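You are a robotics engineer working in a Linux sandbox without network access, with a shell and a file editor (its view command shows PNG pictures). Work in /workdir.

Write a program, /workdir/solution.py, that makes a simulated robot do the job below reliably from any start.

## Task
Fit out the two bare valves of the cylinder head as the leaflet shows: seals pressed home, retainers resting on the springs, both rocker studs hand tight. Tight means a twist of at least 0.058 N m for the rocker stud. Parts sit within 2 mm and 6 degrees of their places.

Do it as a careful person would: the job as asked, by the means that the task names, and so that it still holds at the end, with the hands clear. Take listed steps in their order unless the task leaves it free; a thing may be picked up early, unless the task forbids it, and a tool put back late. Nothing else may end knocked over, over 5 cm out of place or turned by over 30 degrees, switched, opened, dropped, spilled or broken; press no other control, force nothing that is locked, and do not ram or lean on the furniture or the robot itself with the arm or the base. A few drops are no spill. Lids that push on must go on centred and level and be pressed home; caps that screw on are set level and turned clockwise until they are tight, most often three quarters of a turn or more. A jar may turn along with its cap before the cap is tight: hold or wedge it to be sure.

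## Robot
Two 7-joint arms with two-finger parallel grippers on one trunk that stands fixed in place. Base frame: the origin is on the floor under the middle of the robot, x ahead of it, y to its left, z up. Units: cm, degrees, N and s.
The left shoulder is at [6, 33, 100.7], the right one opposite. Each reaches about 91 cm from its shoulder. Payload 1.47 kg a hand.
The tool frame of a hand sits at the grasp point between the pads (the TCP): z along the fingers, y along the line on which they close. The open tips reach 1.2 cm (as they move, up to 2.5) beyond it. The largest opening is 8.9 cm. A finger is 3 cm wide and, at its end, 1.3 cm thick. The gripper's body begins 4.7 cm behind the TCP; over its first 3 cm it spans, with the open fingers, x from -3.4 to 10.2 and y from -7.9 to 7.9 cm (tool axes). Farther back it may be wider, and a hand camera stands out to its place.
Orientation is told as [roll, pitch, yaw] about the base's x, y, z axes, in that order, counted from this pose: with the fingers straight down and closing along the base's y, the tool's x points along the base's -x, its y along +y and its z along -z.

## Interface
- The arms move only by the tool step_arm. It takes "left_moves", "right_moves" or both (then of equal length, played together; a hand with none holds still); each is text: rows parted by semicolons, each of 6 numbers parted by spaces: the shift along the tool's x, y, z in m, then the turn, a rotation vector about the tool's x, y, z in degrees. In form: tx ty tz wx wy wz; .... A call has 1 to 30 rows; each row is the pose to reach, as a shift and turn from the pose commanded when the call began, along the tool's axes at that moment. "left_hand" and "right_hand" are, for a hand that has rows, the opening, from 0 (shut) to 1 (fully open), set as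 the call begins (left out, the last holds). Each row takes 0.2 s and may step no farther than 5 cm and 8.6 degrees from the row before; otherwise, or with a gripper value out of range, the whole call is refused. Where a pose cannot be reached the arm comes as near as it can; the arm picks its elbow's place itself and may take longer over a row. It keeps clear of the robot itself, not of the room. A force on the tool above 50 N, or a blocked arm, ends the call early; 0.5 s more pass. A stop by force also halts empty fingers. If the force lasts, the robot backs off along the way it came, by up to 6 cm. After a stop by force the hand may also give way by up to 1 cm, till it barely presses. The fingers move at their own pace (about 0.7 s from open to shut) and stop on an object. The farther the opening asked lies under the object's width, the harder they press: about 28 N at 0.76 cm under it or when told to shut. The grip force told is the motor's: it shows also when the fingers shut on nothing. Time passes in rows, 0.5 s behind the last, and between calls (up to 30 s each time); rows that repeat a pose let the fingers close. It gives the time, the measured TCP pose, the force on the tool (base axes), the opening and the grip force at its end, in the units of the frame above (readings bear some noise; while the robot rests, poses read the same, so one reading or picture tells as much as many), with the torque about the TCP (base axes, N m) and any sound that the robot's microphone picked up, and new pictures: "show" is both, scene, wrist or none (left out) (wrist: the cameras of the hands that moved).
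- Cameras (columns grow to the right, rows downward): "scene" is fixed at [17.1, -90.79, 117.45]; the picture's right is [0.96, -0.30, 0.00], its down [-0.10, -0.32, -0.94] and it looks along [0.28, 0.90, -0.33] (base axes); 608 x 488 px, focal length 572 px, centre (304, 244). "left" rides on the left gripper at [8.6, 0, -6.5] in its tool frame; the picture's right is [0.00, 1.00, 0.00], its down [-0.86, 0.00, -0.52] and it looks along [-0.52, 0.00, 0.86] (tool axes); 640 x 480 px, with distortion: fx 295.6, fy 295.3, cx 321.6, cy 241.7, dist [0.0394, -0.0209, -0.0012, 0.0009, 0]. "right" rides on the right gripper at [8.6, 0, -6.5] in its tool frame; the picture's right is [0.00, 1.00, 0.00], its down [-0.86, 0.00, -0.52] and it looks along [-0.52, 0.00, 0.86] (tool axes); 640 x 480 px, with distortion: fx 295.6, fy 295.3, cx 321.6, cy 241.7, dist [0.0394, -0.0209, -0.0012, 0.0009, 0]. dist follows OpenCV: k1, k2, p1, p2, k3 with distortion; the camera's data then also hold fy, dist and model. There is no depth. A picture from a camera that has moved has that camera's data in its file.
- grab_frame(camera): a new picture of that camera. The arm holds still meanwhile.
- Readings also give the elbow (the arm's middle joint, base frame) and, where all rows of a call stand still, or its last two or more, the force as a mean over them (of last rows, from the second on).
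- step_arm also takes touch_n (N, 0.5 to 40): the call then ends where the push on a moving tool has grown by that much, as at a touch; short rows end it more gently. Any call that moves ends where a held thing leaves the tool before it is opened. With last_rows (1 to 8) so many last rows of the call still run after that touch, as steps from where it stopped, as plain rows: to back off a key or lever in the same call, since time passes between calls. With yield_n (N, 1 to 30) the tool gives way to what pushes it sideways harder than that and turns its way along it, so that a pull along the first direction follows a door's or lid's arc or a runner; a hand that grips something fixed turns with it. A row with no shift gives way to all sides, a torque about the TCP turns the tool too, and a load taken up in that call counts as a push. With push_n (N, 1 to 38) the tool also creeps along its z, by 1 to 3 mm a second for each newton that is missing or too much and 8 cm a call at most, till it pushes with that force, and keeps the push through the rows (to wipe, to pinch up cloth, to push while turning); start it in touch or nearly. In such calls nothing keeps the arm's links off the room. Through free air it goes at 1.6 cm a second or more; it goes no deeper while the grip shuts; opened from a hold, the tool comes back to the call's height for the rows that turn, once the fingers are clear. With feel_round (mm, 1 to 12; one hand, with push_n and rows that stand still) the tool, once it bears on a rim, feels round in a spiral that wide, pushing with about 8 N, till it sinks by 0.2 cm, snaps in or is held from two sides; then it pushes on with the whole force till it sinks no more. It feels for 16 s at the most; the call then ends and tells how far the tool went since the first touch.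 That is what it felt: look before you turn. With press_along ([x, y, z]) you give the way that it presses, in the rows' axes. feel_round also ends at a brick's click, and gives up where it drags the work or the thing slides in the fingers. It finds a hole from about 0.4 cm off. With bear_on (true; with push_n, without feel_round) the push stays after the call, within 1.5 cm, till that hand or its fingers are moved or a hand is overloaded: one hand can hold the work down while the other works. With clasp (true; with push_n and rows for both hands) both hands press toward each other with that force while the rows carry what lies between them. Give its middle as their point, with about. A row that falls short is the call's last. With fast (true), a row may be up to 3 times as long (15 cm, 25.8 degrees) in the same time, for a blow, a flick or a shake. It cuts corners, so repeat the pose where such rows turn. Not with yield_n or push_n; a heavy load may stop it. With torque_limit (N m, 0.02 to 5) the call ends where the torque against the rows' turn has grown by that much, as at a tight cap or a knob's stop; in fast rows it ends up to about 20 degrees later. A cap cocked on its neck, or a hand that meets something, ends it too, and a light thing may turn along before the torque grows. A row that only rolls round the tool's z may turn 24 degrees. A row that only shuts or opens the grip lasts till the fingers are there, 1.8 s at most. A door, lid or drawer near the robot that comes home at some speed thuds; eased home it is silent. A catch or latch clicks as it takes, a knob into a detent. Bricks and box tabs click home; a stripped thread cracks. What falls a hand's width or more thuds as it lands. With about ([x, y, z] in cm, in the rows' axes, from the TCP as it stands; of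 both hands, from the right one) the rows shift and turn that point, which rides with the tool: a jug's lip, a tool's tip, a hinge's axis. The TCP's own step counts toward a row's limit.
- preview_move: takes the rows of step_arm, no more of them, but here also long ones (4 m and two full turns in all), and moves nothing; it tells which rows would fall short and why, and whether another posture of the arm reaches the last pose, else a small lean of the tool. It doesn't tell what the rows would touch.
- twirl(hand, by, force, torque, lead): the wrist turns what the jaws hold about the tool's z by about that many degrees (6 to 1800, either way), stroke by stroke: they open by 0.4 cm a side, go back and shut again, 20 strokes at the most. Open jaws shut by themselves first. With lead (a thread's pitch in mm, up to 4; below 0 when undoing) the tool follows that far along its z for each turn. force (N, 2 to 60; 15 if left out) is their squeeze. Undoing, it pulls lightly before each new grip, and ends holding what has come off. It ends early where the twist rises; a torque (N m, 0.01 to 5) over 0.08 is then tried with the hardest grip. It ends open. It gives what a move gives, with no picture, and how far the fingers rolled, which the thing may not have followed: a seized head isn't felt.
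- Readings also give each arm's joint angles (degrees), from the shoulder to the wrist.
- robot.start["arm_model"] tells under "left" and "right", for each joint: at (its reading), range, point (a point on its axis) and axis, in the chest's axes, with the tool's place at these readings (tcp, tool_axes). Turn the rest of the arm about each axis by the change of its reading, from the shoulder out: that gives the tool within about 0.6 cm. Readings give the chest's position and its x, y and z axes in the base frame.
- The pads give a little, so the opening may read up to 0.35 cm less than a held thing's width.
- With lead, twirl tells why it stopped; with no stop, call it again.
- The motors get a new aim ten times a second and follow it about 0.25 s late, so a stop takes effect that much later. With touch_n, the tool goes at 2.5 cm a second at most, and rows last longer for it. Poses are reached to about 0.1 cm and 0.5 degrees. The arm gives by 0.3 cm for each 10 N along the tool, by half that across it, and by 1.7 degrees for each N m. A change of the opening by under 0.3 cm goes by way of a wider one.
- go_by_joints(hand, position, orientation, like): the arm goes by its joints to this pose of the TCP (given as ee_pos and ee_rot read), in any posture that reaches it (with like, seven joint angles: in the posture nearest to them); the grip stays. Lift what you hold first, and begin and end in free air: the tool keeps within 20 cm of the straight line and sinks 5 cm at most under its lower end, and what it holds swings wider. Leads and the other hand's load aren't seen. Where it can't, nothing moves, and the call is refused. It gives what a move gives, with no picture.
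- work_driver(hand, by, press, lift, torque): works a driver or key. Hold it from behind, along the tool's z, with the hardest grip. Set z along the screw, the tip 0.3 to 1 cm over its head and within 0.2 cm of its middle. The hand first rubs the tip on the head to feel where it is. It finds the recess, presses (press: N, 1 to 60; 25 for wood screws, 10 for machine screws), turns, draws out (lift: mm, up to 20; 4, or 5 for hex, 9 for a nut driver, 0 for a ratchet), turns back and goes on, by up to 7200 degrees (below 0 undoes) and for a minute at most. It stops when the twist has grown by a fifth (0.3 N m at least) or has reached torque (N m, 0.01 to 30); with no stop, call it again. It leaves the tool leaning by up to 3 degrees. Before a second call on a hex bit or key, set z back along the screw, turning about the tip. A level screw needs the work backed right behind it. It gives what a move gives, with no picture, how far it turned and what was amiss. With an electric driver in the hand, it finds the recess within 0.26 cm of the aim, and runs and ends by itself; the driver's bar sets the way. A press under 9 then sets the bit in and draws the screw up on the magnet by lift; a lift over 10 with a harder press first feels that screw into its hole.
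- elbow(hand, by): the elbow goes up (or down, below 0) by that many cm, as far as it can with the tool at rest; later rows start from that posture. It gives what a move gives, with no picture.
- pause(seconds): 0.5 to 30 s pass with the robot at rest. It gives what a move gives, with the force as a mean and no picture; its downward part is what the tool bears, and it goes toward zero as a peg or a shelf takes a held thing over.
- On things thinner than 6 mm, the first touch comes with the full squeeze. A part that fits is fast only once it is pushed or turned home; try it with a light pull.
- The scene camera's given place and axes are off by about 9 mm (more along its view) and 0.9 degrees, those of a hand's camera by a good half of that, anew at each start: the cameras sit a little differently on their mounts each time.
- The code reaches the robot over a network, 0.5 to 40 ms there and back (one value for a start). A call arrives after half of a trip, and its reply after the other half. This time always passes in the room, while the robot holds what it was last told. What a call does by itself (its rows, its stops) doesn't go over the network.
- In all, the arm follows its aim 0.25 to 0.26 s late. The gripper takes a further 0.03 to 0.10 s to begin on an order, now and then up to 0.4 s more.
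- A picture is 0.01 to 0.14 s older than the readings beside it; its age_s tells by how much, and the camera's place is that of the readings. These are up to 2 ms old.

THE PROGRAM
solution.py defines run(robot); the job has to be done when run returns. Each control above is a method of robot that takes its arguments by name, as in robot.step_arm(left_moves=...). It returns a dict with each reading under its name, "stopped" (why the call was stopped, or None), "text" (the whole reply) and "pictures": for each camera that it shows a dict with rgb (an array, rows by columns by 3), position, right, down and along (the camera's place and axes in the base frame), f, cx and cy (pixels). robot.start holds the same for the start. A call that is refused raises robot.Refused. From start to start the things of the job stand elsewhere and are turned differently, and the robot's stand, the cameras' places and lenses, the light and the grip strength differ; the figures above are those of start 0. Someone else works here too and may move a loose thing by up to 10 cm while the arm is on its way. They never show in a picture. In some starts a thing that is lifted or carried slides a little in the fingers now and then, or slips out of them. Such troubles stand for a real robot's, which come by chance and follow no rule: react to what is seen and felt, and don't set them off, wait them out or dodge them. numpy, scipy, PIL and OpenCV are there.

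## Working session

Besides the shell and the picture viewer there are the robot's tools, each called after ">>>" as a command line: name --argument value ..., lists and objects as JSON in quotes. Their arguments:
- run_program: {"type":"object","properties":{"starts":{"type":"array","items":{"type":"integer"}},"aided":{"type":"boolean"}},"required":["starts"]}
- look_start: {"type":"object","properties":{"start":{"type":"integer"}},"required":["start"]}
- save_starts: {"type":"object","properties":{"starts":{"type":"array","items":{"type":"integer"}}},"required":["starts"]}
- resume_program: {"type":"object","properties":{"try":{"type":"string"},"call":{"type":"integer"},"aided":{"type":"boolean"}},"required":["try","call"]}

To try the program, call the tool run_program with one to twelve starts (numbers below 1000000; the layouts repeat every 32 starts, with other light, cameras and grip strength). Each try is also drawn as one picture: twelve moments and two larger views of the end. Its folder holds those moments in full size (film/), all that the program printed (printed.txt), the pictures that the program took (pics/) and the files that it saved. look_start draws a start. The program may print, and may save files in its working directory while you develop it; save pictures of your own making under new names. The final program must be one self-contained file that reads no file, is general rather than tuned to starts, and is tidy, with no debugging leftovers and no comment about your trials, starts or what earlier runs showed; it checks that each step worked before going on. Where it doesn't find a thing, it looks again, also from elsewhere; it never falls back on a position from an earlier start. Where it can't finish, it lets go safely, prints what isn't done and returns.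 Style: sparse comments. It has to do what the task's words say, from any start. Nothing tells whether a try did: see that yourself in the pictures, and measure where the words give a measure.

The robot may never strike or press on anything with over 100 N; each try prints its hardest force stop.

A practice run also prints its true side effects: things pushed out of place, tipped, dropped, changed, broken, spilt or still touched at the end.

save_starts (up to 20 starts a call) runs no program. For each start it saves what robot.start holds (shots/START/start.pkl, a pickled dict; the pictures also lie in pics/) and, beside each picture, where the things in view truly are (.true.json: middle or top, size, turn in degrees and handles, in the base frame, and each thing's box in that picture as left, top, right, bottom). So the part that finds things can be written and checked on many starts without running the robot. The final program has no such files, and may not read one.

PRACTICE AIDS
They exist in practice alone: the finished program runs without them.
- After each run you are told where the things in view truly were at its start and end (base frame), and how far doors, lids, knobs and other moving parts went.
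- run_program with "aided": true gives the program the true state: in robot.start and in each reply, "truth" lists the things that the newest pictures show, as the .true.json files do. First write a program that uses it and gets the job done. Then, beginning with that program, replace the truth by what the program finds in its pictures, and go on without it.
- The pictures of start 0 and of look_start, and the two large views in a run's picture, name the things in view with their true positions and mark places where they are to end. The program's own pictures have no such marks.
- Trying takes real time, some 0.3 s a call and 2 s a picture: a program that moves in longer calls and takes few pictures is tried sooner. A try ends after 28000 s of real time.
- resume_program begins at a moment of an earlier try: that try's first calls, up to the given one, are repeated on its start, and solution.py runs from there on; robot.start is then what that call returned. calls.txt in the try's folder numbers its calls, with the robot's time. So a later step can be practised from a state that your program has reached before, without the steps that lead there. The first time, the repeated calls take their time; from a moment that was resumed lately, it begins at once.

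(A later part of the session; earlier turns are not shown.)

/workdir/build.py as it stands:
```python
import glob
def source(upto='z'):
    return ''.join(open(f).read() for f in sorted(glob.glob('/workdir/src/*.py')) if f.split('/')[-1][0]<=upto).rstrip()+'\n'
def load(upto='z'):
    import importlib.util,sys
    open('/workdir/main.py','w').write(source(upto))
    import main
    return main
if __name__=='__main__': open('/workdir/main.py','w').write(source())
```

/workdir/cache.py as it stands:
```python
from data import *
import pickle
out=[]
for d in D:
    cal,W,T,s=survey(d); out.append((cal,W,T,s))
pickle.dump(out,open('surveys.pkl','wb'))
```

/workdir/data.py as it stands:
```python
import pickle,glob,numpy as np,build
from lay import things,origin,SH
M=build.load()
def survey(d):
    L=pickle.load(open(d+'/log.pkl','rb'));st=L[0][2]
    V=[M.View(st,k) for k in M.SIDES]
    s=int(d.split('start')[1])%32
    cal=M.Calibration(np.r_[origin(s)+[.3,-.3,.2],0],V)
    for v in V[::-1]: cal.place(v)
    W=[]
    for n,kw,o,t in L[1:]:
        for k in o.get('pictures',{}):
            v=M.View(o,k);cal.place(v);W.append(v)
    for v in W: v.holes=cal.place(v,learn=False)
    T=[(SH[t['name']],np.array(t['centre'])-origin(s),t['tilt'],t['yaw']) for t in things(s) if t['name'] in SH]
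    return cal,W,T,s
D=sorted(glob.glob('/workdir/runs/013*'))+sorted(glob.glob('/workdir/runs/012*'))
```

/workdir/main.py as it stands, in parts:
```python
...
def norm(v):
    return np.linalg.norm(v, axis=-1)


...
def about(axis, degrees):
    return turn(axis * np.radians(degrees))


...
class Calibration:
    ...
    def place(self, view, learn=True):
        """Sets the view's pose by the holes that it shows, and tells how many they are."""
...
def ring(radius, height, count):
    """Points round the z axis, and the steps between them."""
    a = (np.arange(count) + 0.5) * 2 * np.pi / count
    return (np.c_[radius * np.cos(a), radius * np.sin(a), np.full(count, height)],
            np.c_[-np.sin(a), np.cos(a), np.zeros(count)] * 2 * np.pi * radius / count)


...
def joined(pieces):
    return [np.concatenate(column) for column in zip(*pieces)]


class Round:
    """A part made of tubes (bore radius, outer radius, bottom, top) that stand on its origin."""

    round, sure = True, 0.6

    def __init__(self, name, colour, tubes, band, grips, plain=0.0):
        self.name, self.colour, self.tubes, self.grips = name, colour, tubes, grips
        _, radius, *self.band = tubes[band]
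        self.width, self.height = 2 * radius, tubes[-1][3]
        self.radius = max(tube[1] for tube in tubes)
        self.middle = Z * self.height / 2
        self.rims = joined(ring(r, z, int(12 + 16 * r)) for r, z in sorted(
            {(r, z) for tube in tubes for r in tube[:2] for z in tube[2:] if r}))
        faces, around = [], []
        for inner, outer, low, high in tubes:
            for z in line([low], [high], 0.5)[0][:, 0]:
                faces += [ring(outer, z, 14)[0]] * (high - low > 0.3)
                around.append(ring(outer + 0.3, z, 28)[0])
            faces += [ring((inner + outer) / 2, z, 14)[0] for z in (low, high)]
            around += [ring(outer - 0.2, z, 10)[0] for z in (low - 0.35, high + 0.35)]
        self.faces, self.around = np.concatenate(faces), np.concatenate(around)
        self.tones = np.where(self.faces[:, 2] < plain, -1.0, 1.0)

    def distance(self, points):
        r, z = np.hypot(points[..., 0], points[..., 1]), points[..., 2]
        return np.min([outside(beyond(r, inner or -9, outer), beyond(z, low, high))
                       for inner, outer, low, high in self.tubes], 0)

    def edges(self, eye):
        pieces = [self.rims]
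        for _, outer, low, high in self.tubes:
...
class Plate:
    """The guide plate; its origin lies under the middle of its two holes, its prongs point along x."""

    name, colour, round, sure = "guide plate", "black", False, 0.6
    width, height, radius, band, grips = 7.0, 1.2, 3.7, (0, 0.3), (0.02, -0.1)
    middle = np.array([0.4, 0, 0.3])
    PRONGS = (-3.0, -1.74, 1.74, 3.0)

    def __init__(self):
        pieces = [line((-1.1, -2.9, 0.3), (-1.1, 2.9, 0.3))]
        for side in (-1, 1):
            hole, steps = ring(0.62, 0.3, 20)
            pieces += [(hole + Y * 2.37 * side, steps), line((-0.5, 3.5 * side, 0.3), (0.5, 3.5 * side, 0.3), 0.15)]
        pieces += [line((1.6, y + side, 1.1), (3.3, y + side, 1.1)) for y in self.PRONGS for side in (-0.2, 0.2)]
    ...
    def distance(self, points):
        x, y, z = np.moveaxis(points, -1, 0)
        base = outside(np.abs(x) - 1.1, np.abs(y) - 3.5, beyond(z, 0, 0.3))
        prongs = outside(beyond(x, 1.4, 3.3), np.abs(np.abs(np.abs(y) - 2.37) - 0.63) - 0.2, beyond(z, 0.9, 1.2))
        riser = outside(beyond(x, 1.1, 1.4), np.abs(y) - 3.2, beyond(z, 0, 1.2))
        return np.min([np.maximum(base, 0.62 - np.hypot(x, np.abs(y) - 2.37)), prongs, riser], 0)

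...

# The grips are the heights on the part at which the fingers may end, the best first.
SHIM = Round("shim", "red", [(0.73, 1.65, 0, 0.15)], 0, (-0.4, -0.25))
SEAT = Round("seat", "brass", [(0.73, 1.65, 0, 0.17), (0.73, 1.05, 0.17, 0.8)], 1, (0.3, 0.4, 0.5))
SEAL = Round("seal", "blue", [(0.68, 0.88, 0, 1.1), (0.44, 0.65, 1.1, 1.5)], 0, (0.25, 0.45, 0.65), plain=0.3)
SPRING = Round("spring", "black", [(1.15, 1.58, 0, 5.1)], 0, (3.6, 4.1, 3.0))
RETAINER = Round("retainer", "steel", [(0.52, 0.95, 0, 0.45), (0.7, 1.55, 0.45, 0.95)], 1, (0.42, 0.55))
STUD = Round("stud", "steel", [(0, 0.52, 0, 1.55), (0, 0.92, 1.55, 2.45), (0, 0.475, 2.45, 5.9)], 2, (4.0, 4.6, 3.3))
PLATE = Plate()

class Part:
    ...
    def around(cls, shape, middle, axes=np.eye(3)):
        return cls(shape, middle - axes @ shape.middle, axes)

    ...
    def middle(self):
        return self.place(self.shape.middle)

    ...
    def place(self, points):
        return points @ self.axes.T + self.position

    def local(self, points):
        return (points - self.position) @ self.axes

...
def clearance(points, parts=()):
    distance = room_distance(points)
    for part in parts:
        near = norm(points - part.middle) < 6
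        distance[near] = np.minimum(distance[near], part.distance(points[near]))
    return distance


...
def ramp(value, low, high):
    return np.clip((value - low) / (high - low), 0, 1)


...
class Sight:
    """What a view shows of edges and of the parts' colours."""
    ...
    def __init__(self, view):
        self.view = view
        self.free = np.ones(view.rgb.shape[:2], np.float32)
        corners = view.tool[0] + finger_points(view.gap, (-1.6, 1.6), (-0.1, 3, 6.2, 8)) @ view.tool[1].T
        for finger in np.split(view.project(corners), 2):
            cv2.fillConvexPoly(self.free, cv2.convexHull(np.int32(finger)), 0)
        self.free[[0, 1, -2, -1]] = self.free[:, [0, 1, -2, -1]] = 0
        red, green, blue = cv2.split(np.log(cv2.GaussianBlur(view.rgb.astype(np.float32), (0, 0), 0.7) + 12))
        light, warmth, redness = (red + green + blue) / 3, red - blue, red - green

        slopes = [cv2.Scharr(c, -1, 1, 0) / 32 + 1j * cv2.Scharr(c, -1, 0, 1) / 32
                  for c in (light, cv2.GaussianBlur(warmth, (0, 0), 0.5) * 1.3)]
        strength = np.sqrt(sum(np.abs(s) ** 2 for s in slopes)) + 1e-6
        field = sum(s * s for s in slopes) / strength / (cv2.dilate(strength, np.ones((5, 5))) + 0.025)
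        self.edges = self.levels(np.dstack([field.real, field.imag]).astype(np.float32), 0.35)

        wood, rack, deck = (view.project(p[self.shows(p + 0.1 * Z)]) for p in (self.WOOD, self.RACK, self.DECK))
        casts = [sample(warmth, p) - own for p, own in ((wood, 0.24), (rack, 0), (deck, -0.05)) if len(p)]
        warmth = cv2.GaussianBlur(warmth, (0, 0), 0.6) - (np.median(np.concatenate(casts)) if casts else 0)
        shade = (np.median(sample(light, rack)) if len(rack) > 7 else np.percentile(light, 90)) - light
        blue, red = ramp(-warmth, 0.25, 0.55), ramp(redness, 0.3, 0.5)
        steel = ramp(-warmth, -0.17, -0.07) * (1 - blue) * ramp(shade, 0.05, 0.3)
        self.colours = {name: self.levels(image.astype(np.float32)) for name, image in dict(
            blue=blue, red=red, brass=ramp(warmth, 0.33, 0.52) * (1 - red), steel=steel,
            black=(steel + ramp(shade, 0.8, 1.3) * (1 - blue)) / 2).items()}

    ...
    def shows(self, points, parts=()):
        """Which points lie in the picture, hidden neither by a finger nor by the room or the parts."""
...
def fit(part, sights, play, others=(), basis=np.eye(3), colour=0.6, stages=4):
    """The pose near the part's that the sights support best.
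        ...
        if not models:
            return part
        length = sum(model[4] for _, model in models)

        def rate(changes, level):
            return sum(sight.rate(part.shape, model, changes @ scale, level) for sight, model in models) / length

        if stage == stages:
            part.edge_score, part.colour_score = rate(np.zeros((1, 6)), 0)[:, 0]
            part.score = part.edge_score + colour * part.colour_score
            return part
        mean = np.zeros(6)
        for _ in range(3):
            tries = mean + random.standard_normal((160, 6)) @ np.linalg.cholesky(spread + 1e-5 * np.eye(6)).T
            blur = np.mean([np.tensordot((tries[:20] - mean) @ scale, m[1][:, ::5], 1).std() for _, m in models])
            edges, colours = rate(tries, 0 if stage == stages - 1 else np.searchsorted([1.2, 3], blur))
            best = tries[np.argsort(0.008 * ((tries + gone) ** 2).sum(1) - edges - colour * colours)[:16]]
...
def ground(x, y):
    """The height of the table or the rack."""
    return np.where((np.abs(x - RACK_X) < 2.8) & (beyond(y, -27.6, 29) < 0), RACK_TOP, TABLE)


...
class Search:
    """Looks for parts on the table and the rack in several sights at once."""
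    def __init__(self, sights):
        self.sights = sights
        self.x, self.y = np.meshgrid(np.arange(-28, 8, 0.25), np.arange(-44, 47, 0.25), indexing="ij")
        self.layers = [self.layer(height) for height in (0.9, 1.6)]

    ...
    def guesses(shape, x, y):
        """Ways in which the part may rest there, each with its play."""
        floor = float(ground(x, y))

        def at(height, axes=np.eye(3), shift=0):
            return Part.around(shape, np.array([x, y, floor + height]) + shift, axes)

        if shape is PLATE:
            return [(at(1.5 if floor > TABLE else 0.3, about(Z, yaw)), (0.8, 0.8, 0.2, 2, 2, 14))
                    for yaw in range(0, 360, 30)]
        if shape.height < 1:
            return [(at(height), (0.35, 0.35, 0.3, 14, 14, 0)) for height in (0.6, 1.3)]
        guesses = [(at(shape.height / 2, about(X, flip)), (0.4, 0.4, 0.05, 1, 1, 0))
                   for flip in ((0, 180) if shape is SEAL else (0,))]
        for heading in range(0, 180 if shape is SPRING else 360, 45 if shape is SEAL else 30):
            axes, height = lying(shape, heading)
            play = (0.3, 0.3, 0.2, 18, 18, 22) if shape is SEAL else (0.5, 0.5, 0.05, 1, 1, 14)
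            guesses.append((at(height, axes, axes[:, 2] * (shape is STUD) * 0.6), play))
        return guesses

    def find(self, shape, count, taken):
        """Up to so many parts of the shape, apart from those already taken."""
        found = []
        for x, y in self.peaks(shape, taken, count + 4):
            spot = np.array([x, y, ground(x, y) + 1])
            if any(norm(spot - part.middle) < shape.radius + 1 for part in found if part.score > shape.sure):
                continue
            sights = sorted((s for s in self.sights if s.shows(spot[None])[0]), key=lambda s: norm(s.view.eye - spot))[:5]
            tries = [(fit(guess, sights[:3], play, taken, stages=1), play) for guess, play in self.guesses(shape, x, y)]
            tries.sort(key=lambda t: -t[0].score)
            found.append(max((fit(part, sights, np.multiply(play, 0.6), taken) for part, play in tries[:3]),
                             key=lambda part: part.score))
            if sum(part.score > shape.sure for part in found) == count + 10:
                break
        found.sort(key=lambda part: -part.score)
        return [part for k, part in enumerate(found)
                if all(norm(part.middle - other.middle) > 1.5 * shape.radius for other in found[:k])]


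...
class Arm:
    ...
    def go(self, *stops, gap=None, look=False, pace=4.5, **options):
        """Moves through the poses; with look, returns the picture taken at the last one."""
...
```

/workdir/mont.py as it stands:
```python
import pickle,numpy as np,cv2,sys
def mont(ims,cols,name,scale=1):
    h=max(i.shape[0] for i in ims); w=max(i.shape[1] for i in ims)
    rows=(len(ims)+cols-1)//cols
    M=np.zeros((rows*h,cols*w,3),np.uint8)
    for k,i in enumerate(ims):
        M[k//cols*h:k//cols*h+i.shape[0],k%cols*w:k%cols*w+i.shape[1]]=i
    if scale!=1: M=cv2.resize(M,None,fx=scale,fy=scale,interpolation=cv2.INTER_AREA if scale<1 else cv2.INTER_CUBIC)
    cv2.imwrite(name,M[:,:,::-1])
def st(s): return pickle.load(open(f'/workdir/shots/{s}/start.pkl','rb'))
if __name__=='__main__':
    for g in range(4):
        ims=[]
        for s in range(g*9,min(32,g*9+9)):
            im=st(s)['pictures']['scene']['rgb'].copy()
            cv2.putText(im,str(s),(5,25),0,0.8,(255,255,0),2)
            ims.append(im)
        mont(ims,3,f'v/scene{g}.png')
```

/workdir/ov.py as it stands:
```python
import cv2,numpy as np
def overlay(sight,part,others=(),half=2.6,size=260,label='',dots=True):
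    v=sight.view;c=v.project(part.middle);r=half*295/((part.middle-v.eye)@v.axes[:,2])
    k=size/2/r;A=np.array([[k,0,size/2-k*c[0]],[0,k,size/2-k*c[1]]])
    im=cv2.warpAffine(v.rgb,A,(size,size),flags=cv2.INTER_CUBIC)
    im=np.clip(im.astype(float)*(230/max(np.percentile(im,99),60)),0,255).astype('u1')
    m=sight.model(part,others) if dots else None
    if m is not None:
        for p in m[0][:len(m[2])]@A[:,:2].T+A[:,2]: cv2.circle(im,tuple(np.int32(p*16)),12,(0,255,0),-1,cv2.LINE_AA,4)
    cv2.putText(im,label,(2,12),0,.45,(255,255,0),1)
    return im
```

View /workdir/v/a.png

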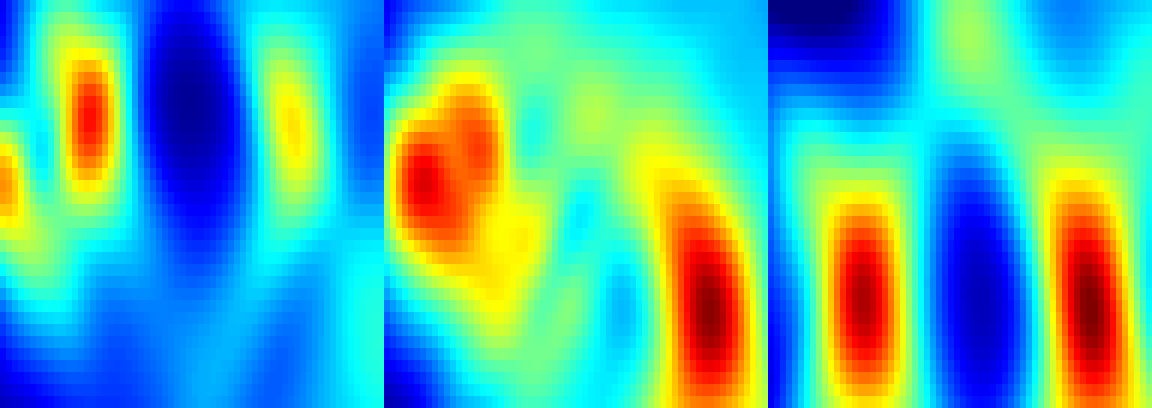

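```bash
cd /workdir; export OMP_NUM_THREADS=1 OPENBLAS_NUM_THREADS=1; python3 - <<'E'
import re
p='src/c_shape.py';s=open(p).read()
s=s.replace('''        self.rims = joined(ring(r, z, int(12 + 16 * r)) for r, z in sorted(
            {(r, z) for tube in tubes for r in tube[:2] for z in tube[2:] if r}))
''','''        rims = [(tubes[0][0], 0), (tubes[-1][0], self.height)] + [(tube[1], z) for tube in tubes for z in tube[2:]]
        self.rims = joined(ring(r, z, int(12 + 16 * r)) for r, z in rims if r)
''')
s=s.replace('[(0.73, 1.65, 0, 0.15)]','[(0.69, 1.64, 0, 0.15)]').replace('[(0.73, 1.65, 0, 0.17), (0.73, 1.05, 0.17, 0.8)]','[(0.69, 1.64, 0, 0.17), (0.69, 1.05, 0.17, 0.8)]')
s=s.replace('"retainer", "steel", [(0.52, 0.95, 0, 0.45), (0.7, 1.55, 0.45, 0.95)]','"retainer", "pale", [(0.52, 0.95, 0, 0.5), (0.68, 1.52, 0.5, 0.92)]')
s=s.replace('''    def distance(self, points):
        return self.shape.distance(self.local(points))
''','''    def distance(self, points):
        return self.shape.distance(self.local(points))

    def sunk(self, others=()):
        """How deep it reaches into the room or the other parts."""
        return -clearance(self.place(self.shape.faces), others).min()
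''')
open(p,'w').write(s)
p='src/d_see.py';s=open(p).read()
s=s.replace('''        steel = ramp(-warmth, -0.17, -0.07) * (1 - blue) * ramp(shade, 0.05, 0.3)
''','''        pale = ramp(-warmth, -0.17, -0.07) * (1 - blue)
        steel = pale * ramp(shade, 0.05, 0.3)
''').replace("steel=steel,\n","pale=pale, steel=steel,\n")
s=s.replace("np.arange(-28, 8, 0.25)","np.arange(-29, 3, 0.25)")
s=s.replace("spot = np.array([x, y, ground(x, y) + 1])","spot = np.array([x, y, ground(x, y) + 1.7])")
s=s.replace('''            found.append(max((fit(part, sights, np.multiply(play, 0.6), taken) for part, play in tries[:3]),
                             key=lambda part: part.score))
''','''            fits = [fit(part, sights, np.multiply(play, 0.6), taken) for part, play in tries[:3]]
            for part in fits:
                part.score -= max(0, part.sunk(taken) - 0.25)
            found.append(max(fits, key=lambda part: part.score))
''')
open(p,'w').write(s)
E
cat > t4.py <<'E'
import build;build.load()
from main import *
import sys,time,pickle
SV=pickle.load(open('surveys.pkl','rb'))
SHP=dict(shim=SHIM,seal=SEAL,seat=SEAT,plate=PLATE,spring=SPRING,retainer=RETAINER,stud=STUD)
only=[a for a in sys.argv[1:] if a in SHP]
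for cal,W,T,s in [SV[int(k)] for k in sys.argv[1:] if k.isdigit()]:
    S=Search([Sight(v) for v in W]);taken=[]
    for k,sh in SHP.items():
        n=1 if k in('shim','plate') else 2;t0=time.time()
        F=S.find(sh,n,taken);out=[]
        for p in F[:n+1]:
            c=p.middle if sh.round else p.place(np.array([1.1,0,.6]))
            t=min([t for t in T if t[0]==k],key=lambda t:norm(t[1]-c));e=c-t[1]
            out.append('[%.2f e%.2f %s]'%(p.score,getattr(p,'edge_score',0),'%.2f %.2f %.2f l%d/%d'%(*e,p.lean,t[2]) if norm(e)<1.5 else 'X %d %d'%tuple(c[:2])))
        taken+=[p for p in F[:n] if p.score>.4]
        if not only or k in only: print(s,k,'%.0fs'%(time.time()-t0),*out)
E
(python3 t4.py 0 1 2 3 > o1.txt &  python3 t4.py 5 6 8 9 > o2.txt; wait); cat o1.txt o2.txt
```

```text
0 shim 2s [1.43 e0.75 0.06 0.06 -0.09 l0/0] [0.67 e0.67 X -16 16]
0 seal 5s [0.87 e0.53 0.04 -0.01 0.06 l0/0] [0.79 e0.49 0.07 0.04 0.05 l0/0] [-0.06 e0.43 X -8 -19]
0 seat 2s [1.17 e0.59 0.06 0.05 -0.01 l2/0] [1.16 e0.58 0.06 0.06 -0.12 l5/0] [0.27 e0.27 X -17 -4]
0 plate 4s [0.97 e0.65 0.00 -0.01 -0.14 l0/0] [0.34 e0.15 X -30 13]
0 spring 6s [0.93 e0.58 0.03 0.00 0.05 l0/0] [0.82 e0.53 0.08 0.05 0.02 l0/0] [0.34 e0.20 X -29 -8]
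0 retainer 2s [0.47 e0.45 0.03 -0.14 -0.17 l6/25] [0.46 e0.45 -0.00 -0.01 -0.01 l4/0] [0.23 e0.23 X -16 4]
0 stud 9s [0.74 e0.41 0.06 0.01 0.03 l0/0] [0.63 e0.35 0.13 -0.00 -0.06 l95/96] [0.36 e0.14 X -28 -39]
5 shim 2s [1.29 e0.68 0.04 0.09 -0.17 l0/0] [0.66 e0.66 X -16 21]
5 seal 4s [0.92 e0.54 -0.01 -0.00 0.06 l0/0] [0.87 e0.49 0.05 -0.01 0.04 l0/0] [-0.14 e0.26 X -8 19]
5 seat 3s [1.13 e0.59 0.02 0.05 -0.09 l4/0] [1.10 e0.54 0.01 -0.06 -0.05 l17/22] [0.29 e0.29 X -16 -4]
5 plate 4s [1.01 e0.62 0.02 -0.02 -0.09 l0/0] [0.38 e0.19 X -30 -30]
5 spring 4s [0.79 e0.51 0.05 0.04 0.02 l0/0] [0.63 e0.36 -0.15 0.01 0.06 l90/90] [0.35 e0.19 X -29 -29]
5 retainer 3s [0.52 e0.49 -0.01 -0.01 -0.08 l1/0] [0.40 e0.39 -0.00 0.03 -0.04 l1/0] [0.36 e0.18 X -23 -15]
5 stud 9s [0.80 e0.39 -0.10 0.00 0.05 l0/0] [0.72 e0.36 -0.08 0.05 0.05 l0/0] [0.36 e0.09 X -23 -15]
11 shim 1s [1.40 e0.77 0.09 -0.05 0.01 l0/0] [0.68 e0.68 X -16 21]
11 seal 4s [0.83 e0.47 0.04 -0.03 0.07 l0/0] [0.82 e0.50 -0.03 0.01 0.06 l0/0] [-0.07 e0.39 X -8 -18]
11 seat 2s [1.20 e0.62 0.07 -0.04 0.07 l1/0] [1.15 e0.56 0.04 -0.00 0.08 l2/0] [0.28 e0.28 X -16 -4]
11 plate 3s [0.82 e0.50 -0.04 0.04 -0.14 l0/0] [0.37 e0.21 X -30 28]
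11 spring 4s [0.80 e0.55 -0.00 0.05 0.04 l0/0] [0.79 e0.49 0.07 0.06 0.03 l0/0] [0.25 e0.12 X -29 11]
11 retainer 1s [0.47 e0.45 0.04 -0.00 -0.01 l1/0] [0.45 e0.44 0.04 0.04 0.04 l3/0] [0.23 e0.13 X -29 34]
11 stud 6s [0.71 e0.33 -0.05 0.11 0.06 l0/0] [0.56 e0.28 0.15 -0.03 -0.06 l95/96] [0.34 e0.14 X -28 -38]
12 shim 1s [1.40 e0.76 0.01 -0.04 -0.07 l1/0] [0.74 e0.74 X -16 10]
12 seal 4s [0.88 e0.51 0.02 0.05 0.09 l0/0] [0.86 e0.50 0.02 -0.02 0.07 l0/0] [-0.11 e0.22 X -8 -19]
12 seat 2s [1.24 e0.66 0.00 0.03 0.00 l2/0] [1.21 e0.63 -0.01 -0.03 0.01 l1/0] [0.34 e0.34 X -17 16]
12 plate 3s [0.80 e0.49 0.02 0.04 -0.06 l0/0] [0.37 e0.19 X -30 -11]
12 spring 4s [0.93 e0.59 -0.00 -0.01 0.05 l0/0] [0.90 e0.55 0.01 -0.06 0.04 l0/0] [0.35 e0.19 X -29 -11]
12 retainer 1s [0.46 e0.45 0.00 -0.01 -0.07 l5/0] [0.45 e0.40 0.07 -0.04 -0.05 l5/4] [0.22 e0.22 X -17 4]
12 stud 8s [0.73 e0.36 0.05 0.09 0.07 l0/0] [0.68 e0.34 -0.17 -0.04 -0.02 l95/96] [0.32 e0.11 X -28 -40]
15 shim 2s [1.33 e0.70 0.03 -0.04 -0.01 l0/0] [0.66 e0.66 X -16 21]
15 seal 5s [0.81 e0.47 0.04 -0.00 0.10 l0/0] [0.54 e0.26 0.04 -0.04 -0.08 l45/62] [-0.09 e0.38 X -8 19]
15 seat 2s [1.15 e0.59 0.01 -0.03 0.05 l1/0] [1.14 e0.57 -0.07 -0.03 0.02 l8/12] [0.27 e0.27 X -25 -13]
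15 plate 4s [0.96 e0.61 0.08 0.08 -0.04 l0/0] [0.38 e0.21 X -30 1]
15 spring 6s [0.79 e0.53 0.08 0.05 0.05 l0/0] [0.74 e0.48 0.06 0.01 0.04 l0/0] [0.33 e0.18 X -29 -8]
15 retainer 2s [0.44 e0.43 0.07 -0.01 0.00 l2/0] [0.42 e0.42 -0.02 -0.03 0.14 l6/4] [0.24 e0.14 X -29 -26]
15 stud 12s [0.75 e0.34 0.06 0.06 0.06 l0/0] [0.71 e0.35 0.05 0.04 0.06 l0/0] [0.30 e0.11 X -28 -30]
16 shim 2s [1.44 e0.78 0.02 0.06 -0.11 l1/0] [0.73 e0.73 X -16 9]
16 seal 4s [0.90 e0.50 0.03 0.03 0.07 l0/0] [0.81 e0.45 -0.01 0.06 0.07 l0/0] [-0.14 e0.37 X -8 -19]
16 seat 2s [1.22 e0.64 0.01 0.06 -0.03 l1/0] [1.19 e0.65 0.02 0.10 0.02 l10/12] [0.29 e0.29 X -17 -2]
16 plate 4s [0.81 e0.52 -0.02 0.07 0.07 l2/0] [0.33 e0.17 X -30 0]
16 spring 6s [0.83 e0.48 0.01 0.08 0.08 l0/0] [0.81 e0.52 0.03 0.05 0.03 l0/0] [0.28 e0.15 X -29 10]
16 retainer 2s [0.44 e0.44 -0.02 0.01 -0.31 l2/0] [0.42 e0.42 0.02 0.34 0.32 l6/28] [0.21 e0.21 X -17 4]
16 stud 9s [0.79 e0.39 -0.00 -0.02 0.05 l0/0] [0.68 e0.32 -0.09 0.07 0.06 l0/0] [0.36 e0.13 X -28 -39]
24 shim 1s [1.40 e0.70 -0.02 0.01 -0.15 l0/0] [0.68 e0.68 X -16 16]
24 seal 4s [0.82 e0.45 0.11 0.01 0.07 l0/0] [0.54 e0.46 0.02 -0.02 0.03 l0/180] [-0.07 e0.17 X -8 -16]
24 seat 2s [1.18 e0.60 0.01 0.03 -0.10 l1/0] [1.15 e0.58 -0.03 0.01 -0.12 l1/0] [0.29 e0.29 X -22 10]
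24 plate 3s [0.96 e0.63 -0.03 0.02 -0.16 l0/0] [0.38 e0.19 X -30 -8]
24 spring 4s [0.84 e0.56 0.02 -0.01 0.04 l0/0] [0.81 e0.54 0.06 -0.01 0.01 l0/0] [0.31 e0.15 X -29 -29]
24 retainer 1s [0.45 e0.45 0.05 0.03 -0.06 l3/0] [0.43 e0.42 0.08 0.03 0.02 l4/0] [0.30 e0.11 X -29 40]
24 stud 8s [0.80 e0.39 -0.01 0.07 0.03 l0/0] [0.71 e0.33 0.05 0.05 0.04 l0/0] [0.37 e0.15 X -28 -38]
26 shim 1s [1.34 e0.71 0.05 0.03 -0.10 l0/0] [0.68 e0.68 X -16 21]
26 seal 3s [0.89 e0.52 -0.05 0.03 0.07 l0/0] [0.55 e0.36 0.09 0.09 -0.07 l83/90] [-0.11 e0.45 X -8 -19]
26 seat 2s [1.19 e0.61 -0.04 0.01 0.01 l8/9] [1.18 e0.59 0.02 -0.01 -0.01 l3/0] [0.30 e0.30 X -16 -2]
26 plate 3s [0.93 e0.59 0.02 0.03 -0.13 l1/0] [0.37 e0.19 X -29 -9]
26 spring 5s [0.91 e0.55 0.07 0.05 0.01 l0/0] [0.85 e0.55 -0.03 0.02 0.05 l0/0] [0.33 e0.16 X -29 -8]
26 retainer 2s [0.48 e0.48 -0.04 0.08 -0.05 l23/26] [0.44 e0.44 0.04 0.01 -0.04 l5/0] [0.24 e0.21 X -17 4]
26 stud 9s [0.81 e0.36 -0.09 -0.00 0.07 l0/0] [0.79 e0.43 0.04 0.03 0.05 l0/0] [0.35 e0.16 X -28 8]
```

```bash
cd /workdir
python3 - <<'E'
import pickle,re,collections
seen=collections.OrderedDict()
for d in ('009_start3','010_start9','011_start1'):
    L=pickle.load(open(f'runs/{d}/log.pkl','rb'))
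    for e in L:
        o=[x for x in e if isinstance(x,dict) and 'text' in x]
        kw=[x for x in e if isinstance(x,dict) and 'text' not in x]
        if not o: continue
        o=o[0];key=re.sub(r'[-\d.]+','#',str(o.get('stopped'))+o['text'].split('\n')[0])[:150]
        if key not in seen:
            seen[key]=1
            print(d,{k:(v if 'moves' not in k else v.count(';')+1) for k,v in (kw[0] if kw else {}).items()},'| stopped=',o.get('stopped'),'|',o['text'].split('\n')[0][:260])
print(list(o.keys()));print(o['text'])
m=pickle.load(open('runs/011_start1/arm_model.pkl','rb'));print(m['left']['range'],m['right']['range'])
E
```

```text
Traceback (most recent call last):
  File "<stdin>", line 13, in <module>
AttributeError: 'list' object has no attribute 'keys'
```

```bash
cd /workdir; cat dev.py | head -70; head -c 1500 runs/011_start1/calls.txt; grep -c . runs/011_start1/printed.txt; cut -c1-260 runs/011_start1/printed.txt | head -40
```

```text
import numpy as np, pickle, os, time, json
from scipy.spatial.transform import Rotation as Rot
R0=np.diag([-1.,1,-1])
def rpy(r,p,y): return Rot.from_euler('xyz',[r,p,y],degrees=True).as_matrix()@R0
LOG=[]
def save():
    pickle.dump(LOG,open('log.pkl','wb'))
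class Arm:
    def __init__(s,robot,side):
        s.r=robot;s.side=side
        s.p=np.array(robot.start[side+'_ee_pos']);s.R=rpy(*robot.start[side+'_ee_rot'])
    def rec(s,o,tag):
        S=s.side
        LOG.append(dict(tag=tag,side=S,p=s.p.copy(),R=s.R.copy(),o={k:v for k,v in o.items() if k not in('text','pictures')},pic=o.get('pictures',{}).get(S),scene=o.get('pictures',{}).get('scene')))
        print(len(LOG)-1,tag,np.round(s.p,2),o[S+'_ee_pos'],o[S+'_ee_rot'],o['stopped'],o['t'],'F',o[S+'_force'],'g',o[S+'_finger_gap'],o[S+'_finger_force'],np.round(o[S+'_joint angles']).astype(int),'%.1f'%(time.time()-T0))
    def go(s,p,R=None,hand=None,tag='',step=4,hold=1,**kw):
        p=np.array(p,float); R=s.R if R is None else R
        d=s.R.T@(p-s.p); w=Rot.from_matrix(s.R.T@R).as_rotvec(degrees=True)
        n=int(max(1,np.ceil(np.linalg.norm(d)/step),np.ceil(np.linalg.norm(w)/8)))
        rows=['%.5f %.5f %.5f %.3f %.3f %.3f'%(*(d*k/n/100),*(w*k/n)) for k in list(range(1,n+1))+[n]*hold]
        a={s.side+'_moves':';'.join(rows)}
        if hand is not None:a[s.side+'_hand']=hand
        o=s.r.step_arm(**a,**kw)
        s.p=p;s.R=R
        if o['stopped'] or np.linalg.norm(o[s.side+'_ee_pos']-p)>0.6: print('RESYNC',p,[x for x in o['text'].split('\n') if not x.startswith(('left','right','chest','t:'))]);s.sync(o)
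        s.rec(o,tag)
        return o
    def sync(s,o):
        s.p=np.array(o[s.side+'_ee_pos']);s.R=rpy(*o[s.side+'_ee_rot'])
    def look(s,target,dist,yaw,pitch,roll=0,zmin=0,ang=0,**kw):
        R=Rot.from_euler('z',yaw,degrees=True).as_matrix()@rpy(roll,pitch,0)
        a=np.radians(31.2+ang); ray=R@[-np.sin(a),0,np.cos(a)]
        p=np.array(target)-ray*dist-R@[8.6,0,-6.5]
        if p[2]<zmin: p=p-ray*(zmin-p[2])/-ray[2]
        return s.go(p,R,show='wrist',**kw)
T0=time.time()
def yt(y,t): return Rot.from_euler('z',y,degrees=True).as_matrix()@rpy(0,t,0)
def ext(g): return np.sqrt(5.5**2-(g/2-.9)**2)-3.004
def extra(o): return [x for x in o['text'].split('\n') if not x.startswith(('left','right','chest','t:','pictures'))]
def tr(o,name):
    print('   TRUTH',[(t['centre'],t.get('yaw'),t.get('tilt')) for t in o.get('truth',[]) if name in t['name']])
1 1.6 s step_arm
2 4.5 s step_arm
3 7.0 s step_arm
4 8.7 s step_arm
5 10.5 s step_arm
6 11.8 s step_arm
7 13.8 s step_arm
8 16.3 s step_arm
9 17.4 s step_arm
10 18.3 s step_arm
11 19.7 s step_arm
12 20.7 s step_arm
13 21.6 s step_arm
14 23.6 s step_arm
15 25.0 s step_arm
16 26.3 s step_arm
17 28.1 s step_arm
18 29.2 s step_arm
19 31.5 s step_arm
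20 33.2 s step_arm
21 34.9 s step_arm
22 36.4 s step_arm
23 38.5 s step_arm
24 40.8 s step_arm
25 41.9 s step_arm
26 43.4 s step_arm
27 46.7 s step_arm
28 48.0 s step_arm
29 49.1 s step_arm
30 51.6 s step_arm
31 53.3 s step_arm
32 55.0 s step_arm
33 56.6 s step_arm
34 58.5 s step_arm
35 60.3 s step_arm
36 61.5 s step_arm
37 62.4 s step_arm
38 63.9 s step_arm
39 65.2 s step_arm
40 66.3 s step_arm
76
0  [ 25.  58. 114.] [25.3, 58.02, 114.09] [0.0, -0.2, 0.0] None 1.6 F [0.5, -0.8, -0.6] g 8.88 0.0 [-61 -29   6 115   3  94 124] 1.4
1  [ 36. -15. 102.] [35.79, -15.04, 101.98] [-0.1, 5.0, -85.2] None 4.5 F [0.1, -0.9, -0.4] g 8.87 0.1 [ 30 -27  -1 134   4  71 -68] 3.7
2  [ 26.88 -13.75  95.81] [26.77, -13.89, 95.88] [0.0, 11.9, -150.1] None 7.0 F [0.7, -0.7, -0.1] g 3.2 0.2 [ 21 -52  21 160  18  59  -1] 5.4
3  [ 26.88 -13.75  78.31] [26.76, -13.93, 78.08] [-0.1, 11.8, -150.1] None 8.7 F [-0.2, -0.4, 0.2] g 3.2 0.0 [ 23 -18  31 175  26  10  -2] 7.3
RESYNC [ 26.88216263 -13.75256338  75.8085237 ] ["stopped in row 2 (right hand): the force on the tool changed by as much as was asked; the commanded pose now lies on the row's line, as far along as the tool got"]
4 down [ 26.76 -13.93  75.8 ] [26.76, -13.93, 75.8] [-0.1, 11.9, -150.1] stopped in row 2 (right hand): the force on the tool changed by as much as was asked; the commanded pose now lies on the row's line, as far along as the tool got 10.5 F [-0.3, -0.3, -0.5]
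5 grip [ 26.76 -13.93  75.8 ] [26.76, -13.91, 75.84] [-0.1, 11.9, -150.1] None 11.8 F [-1.2, -0.4, 1.3] g 1.81 20.6 [ 17  -8  36 175  22   0   1] 9.4
6  [ 26.88 -13.75  97.81] [27.13, -13.77, 97.59] [-0.1, 11.8, -150.1] None 13.8 F [-0.2, -0.2, -0.2] g 1.81 20.4 [ 22 -52  19 158  16  62  -1] 11.4
7  [50.58  9.26 97.63] [50.94, 9.22, 97.41] [0.0, 11.9, -150.1] None 16.3 F [0.2, 0.2, 0.9] g 1.81 20.6 [ 17  22  33  94 -18  57  25] 14.7
8 hover [50.58  9.26 92.63] [50.53, 9.13, 92.39] [-0.1, 11.9, -150.1] None 17.4 F [-0.9, 0.3, 0.4] g 1.81 20.3 [ 17  24  31  99 -20  50  27] 16.9
   TRUTH [([39.0, -1.9, 73.7], 42.0, 0), ([50.6, 9.1, 90.5], -53.0, 0)]
err [ 0.1   -0.115 -0.07 ]
9 fix [50.48  9.38 92.7 ] [50.36, 9.23, 92.57] [-0.1, 11.9, -150.1] None 18.3 F [-0.9, 0.2, -0.4] g 1.81 20.9 [ 17  24  31  99 -20  50  27] 17.8
RESYNC [50.48216263  9.37743662 86.3285237 ] ["stopped in row 1 (right hand): the force on the tool changed by as much as was asked; the commanded pose now lies on the row's line, as far along as the tool got"]
10 set2 [50.35  9.22 91.01] [50.35, 9.22, 91.01] [0.0, 11.8, -150.1] stopped in row 1 (right hand): the force on the tool changed by as much as was asked; the commanded pose now lies on the row's line, as far along as the tool got 19.7 F [-0.5, -0.8, -0.3] g 1
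   TRUTH [([39.0, -1.9, 73.7], 42.0, 0), ([50.5, 9.3, 89.1], -53.0, 0)]
["stopped in row 1 (right hand): the force on the tool changed by as much as was asked; the commanded pose now lies on the row's line, as far along as the tool got"]
RESYNC [50.35       9.22      86.3285237] ["stopped in row 1 (right hand): the force on the tool changed by as much as was asked; the commanded pose now lies on the row's line, as far along as the tool got"]
11 set4 [50.37  9.21 91.02] [50.37, 9.21, 91.02] [-0.1, 11.9, -150.1] stopped in row 1 (right hand): the force on the tool changed by as much as was asked; the commanded pose now lies on the row's line, as far along as the tool got 20.7 F [0.1, 0.3, 0.6] g 1.8
   TRUTH [([39.0, -1.9, 73.7], 42.0, 0), ([50.5, 9.2, 89.1], -53.0, 0)]
["stopped in row 1 (right hand): the force on the tool changed by as much as was asked; the commanded pose now lies on the row's line, as far along as the tool got"]
RESYNC [50.37       9.21      86.3285237] ["stopped in row 1 (right hand): the force on the tool changed by as much as was asked; the commanded pose now lies on the row's line, as far along as the tool got"]
12 set8 [50.38  9.22 90.97] [50.38, 9.22, 90.97] [-0.1, 11.9, -150.1] stopped in row 1 (right hand): the force on the tool changed by as much as was asked; the commanded pose now lies on the row's line, as far along as the tool got 21.6 F [0.6, 0.2, 0.0] g 1.8
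   TRUTH [([39.0, -1.9, 73.7], 42.0, 0), ([50.5, 9.3, 89.0], -52.0, 1)]
["stopped in row 1 (right hand): the force on the tool changed by as much as was asked; the commanded pose now lies on the row's line, as far along as the tool got"]
RESYNC [50.38       9.22      86.3285237] ['heard: snap', "stopped in row 2 (right hand): the force on the tool changed by as much as was asked; the commanded pose now lies on the row's line, as far along as the tool got"]
13 set16 [50.31  9.25 87.9 ] [50.31, 9.25, 87.9] [0.0, 11.8, -150.1] stopped in row 2 (right hand): the force on the tool changed by as much as was asked; the commanded pose now lies on the row's line, as far along as the tool got 23.6 F [2.4, 3.5, -6.7] g 1.7
   TRUTH [([39.0, -1.9, 73.7], 42.0, 0), ([50.5, 9.2, 86.0], -50.0, 0)]
['heard: snap', "stopped in row 2 (right hand): the force on the tool changed by as much as was asked; the commanded pose now lies on the row's line, as far along as the tool got"]
RESYNC [50.31       9.25      86.3285237] ["stopped in row 2 (right hand): the force on the tool changed by as much as was asked; the commanded pose now lies on the row's line, as far along as the tool got"]
14 set24 [50.51  9.04 87.85] [50.51, 9.04, 87.85] [0.1, 11.9, -150.0] stopped in row 2 (right hand): the force on the tool changed by as much as was asked; the commanded pose now lies on the row's line, as far along as the tool got 25.0 F [1.0, 0.0, -0.8] g 1.
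   TRUTH [([39.0, -1.9, 73.7], 42.0, 0), ([50.5, 9.2, 86.0], -49.0, 0)]
["stopped in row 2 (right hand): the force on the tool changed by as much as was asked; the commanded pose now lies on the row's line, as far along as the tool got"]
RESYNC [50.51       9.04      86.3285237] []
15 set34 [50.64  9.3  87.37] [50.64, 9.3, 87.37] [0.0, 12.3, -150.0] None 26.3 F [-2.6, -4.5, 13.3] g 1.77 19.7 [ 19  28  28 102 -24  43  30] 33.7
   TRUTH [([39.0, -1.9, 73.7], 42.0, 0), ([50.5, 9.2, 86.0], -47.0, 0)]
[]
16 open [50.64  9.3  87.37] [50.64, 9.29, 87.37] [0.0, 12.3, -150.1] None 28.1 F [-0.2, -0.5, -0.3] g 2.36 0.0 [ 19  28  28 102 -24  43  30] 35.0
RESYNC [50.64  9.3  94.37] []
17 after [50.55  9.35 93.59] [50.55, 9.35, 93.59] [-0.2, 11.8, -150.1] None 29.2 F [0.4, 0.5, 0.1] g 2.36 0.0 [ 18  24  31  97 -19  52  26] 36.7
```

```bash
cd /workdir; python3 - <<'E'
import pickle
m=pickle.load(open('runs/011_start1/arm_model.pkl','rb'));print(m['left']['range'],m['right']['range'])
E
grep -h -i -E "felt|feel|sank|left the tool|twist|heard" runs/009*/printed.txt runs/010*/printed.txt runs/011*/printed.txt | sed 's/^RESYNC \[[^]]*\]//' | grep -v '^[0-9]' | cut -c1-330 | sort | uniq | head -24; sed -n 41,76p runs/011_start1/printed.txt | grep -v RESYNC | grep '^[0-9]' | sed 's/stopped in.*tool got//' | cut -c1-170
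```

```text
[[-175.0, 175.0], [-116.0, 118.0], [-175.0, 175.0], [-3.0, 181.0], [-175.0, 175.0], [-95.0, 178.0], [-175.0, 175.0]] [[-175.0, 175.0], [-116.0, 118.0], [-175.0, 175.0], [-3.0, 181.0], [-175.0, 175.0], [-95.0, 178.0], [-175.0, 175.0]]
 ['heard: snap', "stopped in row 2 (right hand): the force on the tool changed by as much as was asked; the commanded pose now lies on the row's line, as far along as the tool got"]
 ['stopped in row 7 (right hand): the held thing left the tool; the commanded pose is now the measured one']
 ['the right tool went since the first touch: [-0.04, -0.2, -1.79]', 'stopped in row 4 (right hand): it sank and bears again, or is held from two sides; the commanded pose is now the measured one']
 ['the right tool went since the first touch: [-0.04, -0.22, -1.07]', 'stopped in row 4 (right hand): it sank and bears again, or is held from two sides; the commanded pose is now the measured one']
 ['the right tool went since the first touch: [-0.06, 0.13, -0.72]', 'stopped in row 2 (right hand): it sank and bears again, or is held from two sides; the commanded pose is now the measured one']
 ['the right tool went since the first touch: [-0.06, 0.28, -0.21]', 'stopped in row 4 (right hand): it sank and bears again, or is held from two sides; the commanded pose is now the measured one']
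 ['the right tool went since the first touch: [-0.12, -0.07, -0.38]', 'stopped in row 2 (right hand): it sank and bears again, or is held from two sides; the commanded pose is now the measured one']
 ['the right tool went since the first touch: [-0.34, 0.01, -0.86]', 'stopped in row 2 (right hand): it sank and bears again, or is held from two sides; the commanded pose is now the measured one']
['fingers rolled: 2.0', 'strokes: 2', 'stopped: the twist at the wrist rose to the torque asked for']
['fingers rolled: 661.0', 'strokes: 6', 'stopped: the twist at the wrist rose to the torque asked for']
['heard: snap', "stopped in row 2 (right hand): the force on the tool changed by as much as was asked; the commanded pose now lies on the row's line, as far along as the tool got"]
['the right tool went since the first touch: [-0.04, -0.2, -1.79]', 'stopped in row 4 (right hand): it sank and bears again, or is held from two sides; the commanded pose is now the measured one']
['the right tool went since the first touch: [-0.04, -0.22, -1.07]', 'stopped in row 4 (right hand): it sank and bears again, or is held from two sides; the commanded pose is now the measured one']
['the right tool went since the first touch: [-0.06, 0.13, -0.72]', 'stopped in row 2 (right hand): it sank and bears again, or is held from two sides; the commanded pose is now the measured one']
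['the right tool went since the first touch: [-0.06, 0.28, -0.21]', 'stopped in row 4 (right hand): it sank and bears again, or is held from two sides; the commanded pose is now the measured one']
['the right tool went since the first touch: [-0.12, -0.07, -0.38]', 'stopped in row 2 (right hand): it sank and bears again, or is held from two sides; the commanded pose is now the measured one']
['the right tool went since the first touch: [-0.34, 0.01, -0.86]', 'stopped in row 2 (right hand): it sank and bears again, or is held from two sides; the commanded pose is now the measured one']
18  [24.65 -6.68 99.24] [24.75, -6.58, 98.99] [0.2, 8.0, -130.0] None 31.5 F [-0.4, -0.1, 0.4] g 4.54 0.0 [ 24 -41  26 147  19  64 -12] 38.0
19  [24.65 -6.68 81.74] [24.64, -6.91, 81.49] [0.2, 7.8, -130.1] None 33.2 F [0.0, -0.8, 0.0] g 4.54 0.0 [ 24 -19  37 164  24  25 -11] 39.6
20 down [24.65 -6.68 79.24] [24.55, -6.86, 79.03] [0.2, 7.9, -130.2] None 34.9 F [0.7, -0.1, -0.2] g 4.54 0.1 [ 21 -12  39 165  21  18  -9] 40.6
21 grip [24.65 -6.68 79.24] [24.55, -6.86, 79.03] [0.2, 7.9, -130.2] None 36.4 F [0.4, 0.0, 0.4] g 3.18 27.6 [ 21 -12  39 165  21  18  -9] 41.7
22  [ 24.68  -6.96 101.12] [24.68, -6.96, 101.12] [0.3, 8.2, -129.8] stopped in row 7 (right hand): the held thing left the tool; the commanded pose is now the measured o
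23  [ 50.35   9.04 101.36] [50.25, 9.05, 101.19] [0.1, 8.1, -130.0] None 40.8 F [0.5, 0.7, -0.9] g 2.39 0.0 [ 19  23  30  85 -12  67   0] 45.6
24 hover [50.35  9.04 96.36] [50.2, 9.02, 96.5] [0.1, 8.2, -130.0] None 41.9 F [0.2, -0.3, -0.6] g 2.39 0.1 [ 19  24  29  92 -12  60   1] 47.7
25 fix [ 58.7   13.01 104.52] [58.7, 13.01, 104.52] [0.1, 8.3, -130.3] None 43.4 F [0.2, -0.2, -0.1] g 2.39 0.1 [ 37  57  21  21 -17  95  -5] 49.1
26 set [58.7  13.01 98.02] [58.64, 13.15, 98.38] [0.2, 8.3, -130.3] None 46.7 F [0.0, 0.6, 1.1] g 2.39 0.1 [ 31  44  18  54 -12  75  -4] 52.5
27 open [58.7  13.01 98.02] [58.65, 13.14, 98.37] [0.2, 8.3, -130.3] None 48.0 F [0.0, 0.1, 1.2] g 3.8 0.1 [ 31  44  18  54 -12  75  -4] 53.4
28 after [ 58.82  13.17 104.39] [58.82, 13.17, 104.39] [0.3, 8.5, -130.2] None 49.1 F [0.4, 1.2, 0.7] g 3.8 0.1 [ 37  55  17  23 -13  94  -6] 55.6
29  [33.5   1.1  98.13] [33.46, 1.03, 97.77] [-0.4, 7.8, -129.8] None 51.6 F [0.7, -1.3, 0.0] g 4.07 0.1 [ 16 -15  33 130  10  55  -7] 57.2
30  [33.5   1.1  80.63] [33.3, 0.85, 80.62] [-0.4, 7.8, -129.7] None 53.3 F [0.4, -0.3, -0.2] g 4.07 0.0 [ 15   8  35 143  -9  24   8] 58.3
31 down [33.5   1.1  78.13] [33.39, 0.78, 78.11] [-0.4, 7.8, -129.7] None 55.0 F [0.9, -0.1, 0.4] g 4.07 0.0 [ 18  12  31 143 -16  20  13] 60.3
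32 grip [33.5   1.1  78.13] [33.4, 0.79, 78.12] [-0.4, 7.8, -129.7] None 56.6 F [-0.4, 0.0, 0.3] g 3.07 24.6 [ 18  12  31 143 -16  20  13] 62.3
33  [ 33.5    1.1  100.13] [33.21, 0.92, 100.48] [-0.4, 7.8, -129.7] None 58.5 F [0.5, -0.5, -1.1] g 3.07 25.1 [ 12 -17  35 127  12  60  -9] 65.5
34  [50.5   9.22 98.1 ] [50.0, 8.9, 98.07] [-0.2, 7.9, -129.8] None 60.3 F [0.8, 0.1, -1.4] g 3.07 24.4 [ 15  24  35  90 -14  63   2] 69.1
35 hover [50.5   9.22 93.1 ] [50.14, 8.88, 93.14] [-0.2, 7.9, -129.8] None 61.5 F [-0.2, -0.7, -0.5] g 3.07 24.3 [ 15  26  34  95 -16  56   3] 72.0
36 fix [50.7   9.23 92.95] [50.43, 8.98, 92.99] [-0.2, 7.9, -129.8] None 62.4 F [-0.3, 0.3, 0.9] g 3.07 25.0 [ 16  27  33  94 -16  56   3] 73.5
37 set [50.7   9.23 90.95] [50.38, 8.95, 91.05] [-0.3, 7.9, -129.8] None 63.9 F [-0.1, -0.1, -0.3] g 3.07 25.0 [ 16  28  33  96 -17  53   4] 76.9
38 open [50.7   9.23 90.95] [50.38, 8.95, 91.07] [-0.2, 7.9, -129.8] None 65.2 F [0.5, -0.5, 0.4] g 3.64 0.1 [ 16  28  33  96 -17  53   4] 78.0
39 after [50.7   9.23 97.95] [50.4, 9.21, 98.41] [-0.2, 7.9, -129.8] None 66.3 F [-0.3, -0.4, 0.4] g 3.64 0.1 [ 16  24  34  89 -14  64   2] 80.1
```

```bash
cd /workdir; export OMP_NUM_THREADS=1 OPENBLAS_NUM_THREADS=1; python3 - <<'E'
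p='src/c_shape.py';s=open(p).read()
s=s.replace('''    round, sure = True, 0.6

    def __init__(self, name, colour, tubes, band, grips, plain=0.0):
        self.name, self.colour, self.tubes, self.grips = name, colour, tubes, grips
''','''    round = True

    def __init__(self, name, colour, sure, tubes, band, grips, drop, plain=0.0):
        self.name, self.colour, self.sure, self.tubes, self.grips, self.drop = name, colour, sure, tubes, grips, drop
''')
s=s.replace('''    width, height, radius, band, grips = 7.0, 1.2, 3.7, (0, 0.3), (0.02, -0.1)
''','''    width, height, radius, band, grips, drop = 7.0, 1.2, 3.7, (0, 0.3), (-0.15, 0.05), 0.25
''')
a=s.index('# The grips are');b=s.index('PLATE = Plate()')
s=s[:a]+'''# sure: the score at which a part counts as seen; band: the tube that is gripped; grips: heights at which
# the fingers may end, the best first; drop: how far above its place it may be let go.
SHIM = Round("shim", "red", 0.95, [(0.69, 1.64, 0, 0.15)], 0, (-0.4, -0.2, 0.05), 0.8)
SEAT = Round("seat", "brass", 0.75, [(0.69, 1.64, 0, 0.17), (0.69, 1.05, 0.17, 0.8)], 1, (0.3, 0.4, 0.5, 0.6, 0.7), 0.2)
SEAL = Round("seal", "blue", 0.42, [(0.68, 0.88, 0, 1.1), (0.44, 0.65, 1.1, 1.5)], 0,
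             (0.25, 0.45, 0.05, 0.65, -0.2, 0.85, -0.5), 0, plain=0.3)
SPRING = Round("spring", "black", 0.5, [(1.15, 1.58, 0, 5.1)], 0, (3.5, 3.0, 4.0, 2.4), 0)
RETAINER = Round("retainer", "pale", 0.33, [(0.52, 0.95, 0, 0.5), (0.68, 1.52, 0.5, 0.92)], 1, (0.35, 0.5, 0.2), 0.3)
STUD = Round("stud", "steel", 0.47, [(0, 0.52, 0, 1.55), (0, 0.92, 1.55, 2.45), (0, 0.475, 2.45, 5.9)], 2,
             (4.0, 4.5, 3.5, 3.0), 0)
'''+s[b:]
open(p,'w').write(s)
p='src/d_see.py';s=open(p).read()
s=s.replace("np.arange(-29, 3, 0.25)","np.arange(-28, 3, 0.25)")
s=s.replace('''            return [(at(height), (0.35, 0.35, 0.3, 14, 14, 0)) for height in (0.6, 1.3)]
''','''            leans = [about(about(Z, heading) @ X, 20) for heading in range(0, 360, 60)]
            return ([(at(height), (0.35, 0.35, 0.3, 3, 3, 0)) for height in (0.5, 1.2)]
                    + [(at(0.8, axes), (0.35, 0.35, 0.25, 10, 10, 0)) for axes in leans])
''')
s=s.replace("== count + 10:","== count:")
open(p,'w').write(s)
E
cat > t7.py <<'E'
from data import *
from main import *
from ov import overlay
from mont import mont
SV=pickle.load(open('surveys.pkl','rb'))
cal,W,T,s=SV[8];SS=[Sight(v) for v in W];ims=[]
for t in [t for t in T if t[0]=='seal']:
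    p=Part.around(SEAL,t[1]+[0,0,.05],about(X,t[2]))
    G=sorted([g for g in SS if g.shows(p.middle[None]+Z*1)[0]],key=lambda g:norm(g.view.eye-p.middle))[:4]
    for g in G: ims+= [overlay(g,p,dots=False,half=1.8,size=200,label='%d t%d'%(s,t[2]))]
    for f in (0,180):
        q=fit(Part.around(SEAL,p.middle,about(X,f)),G,(.1,.1,.05,1,1,0));print(t[2],f,q.edge_score,q.colour_score)
for k in (7,9,13,5):
  cal,W,T,s=SV[k];SS=[Sight(v) for v in W]
  for t in [t for t in T if t[0]=='seal' and t[2]]:
    p=Part.around(SEAL,t[1]+[0,0,.05],about(X,t[2]))
    G=sorted([g for g in SS if g.shows(p.middle[None]+Z*1)[0]],key=lambda g:norm(g.view.eye-p.middle))
    for g in (G*4)[:4]: ims+= [overlay(g,p,dots=False,half=1.8,size=200,label='%d t%d'%(s,t[2]))]
mont(ims,8,'v/a.png')
E
python3 t7.py
```

```text
180 0 0.4650655995910514 0.13998198182845117
180 180 0.4229151390269266 0.16305635937537935
0 0 0.456076899992858 0.6238125493444912
0 180 0.4517999923464017 -0.15917733229662256
```

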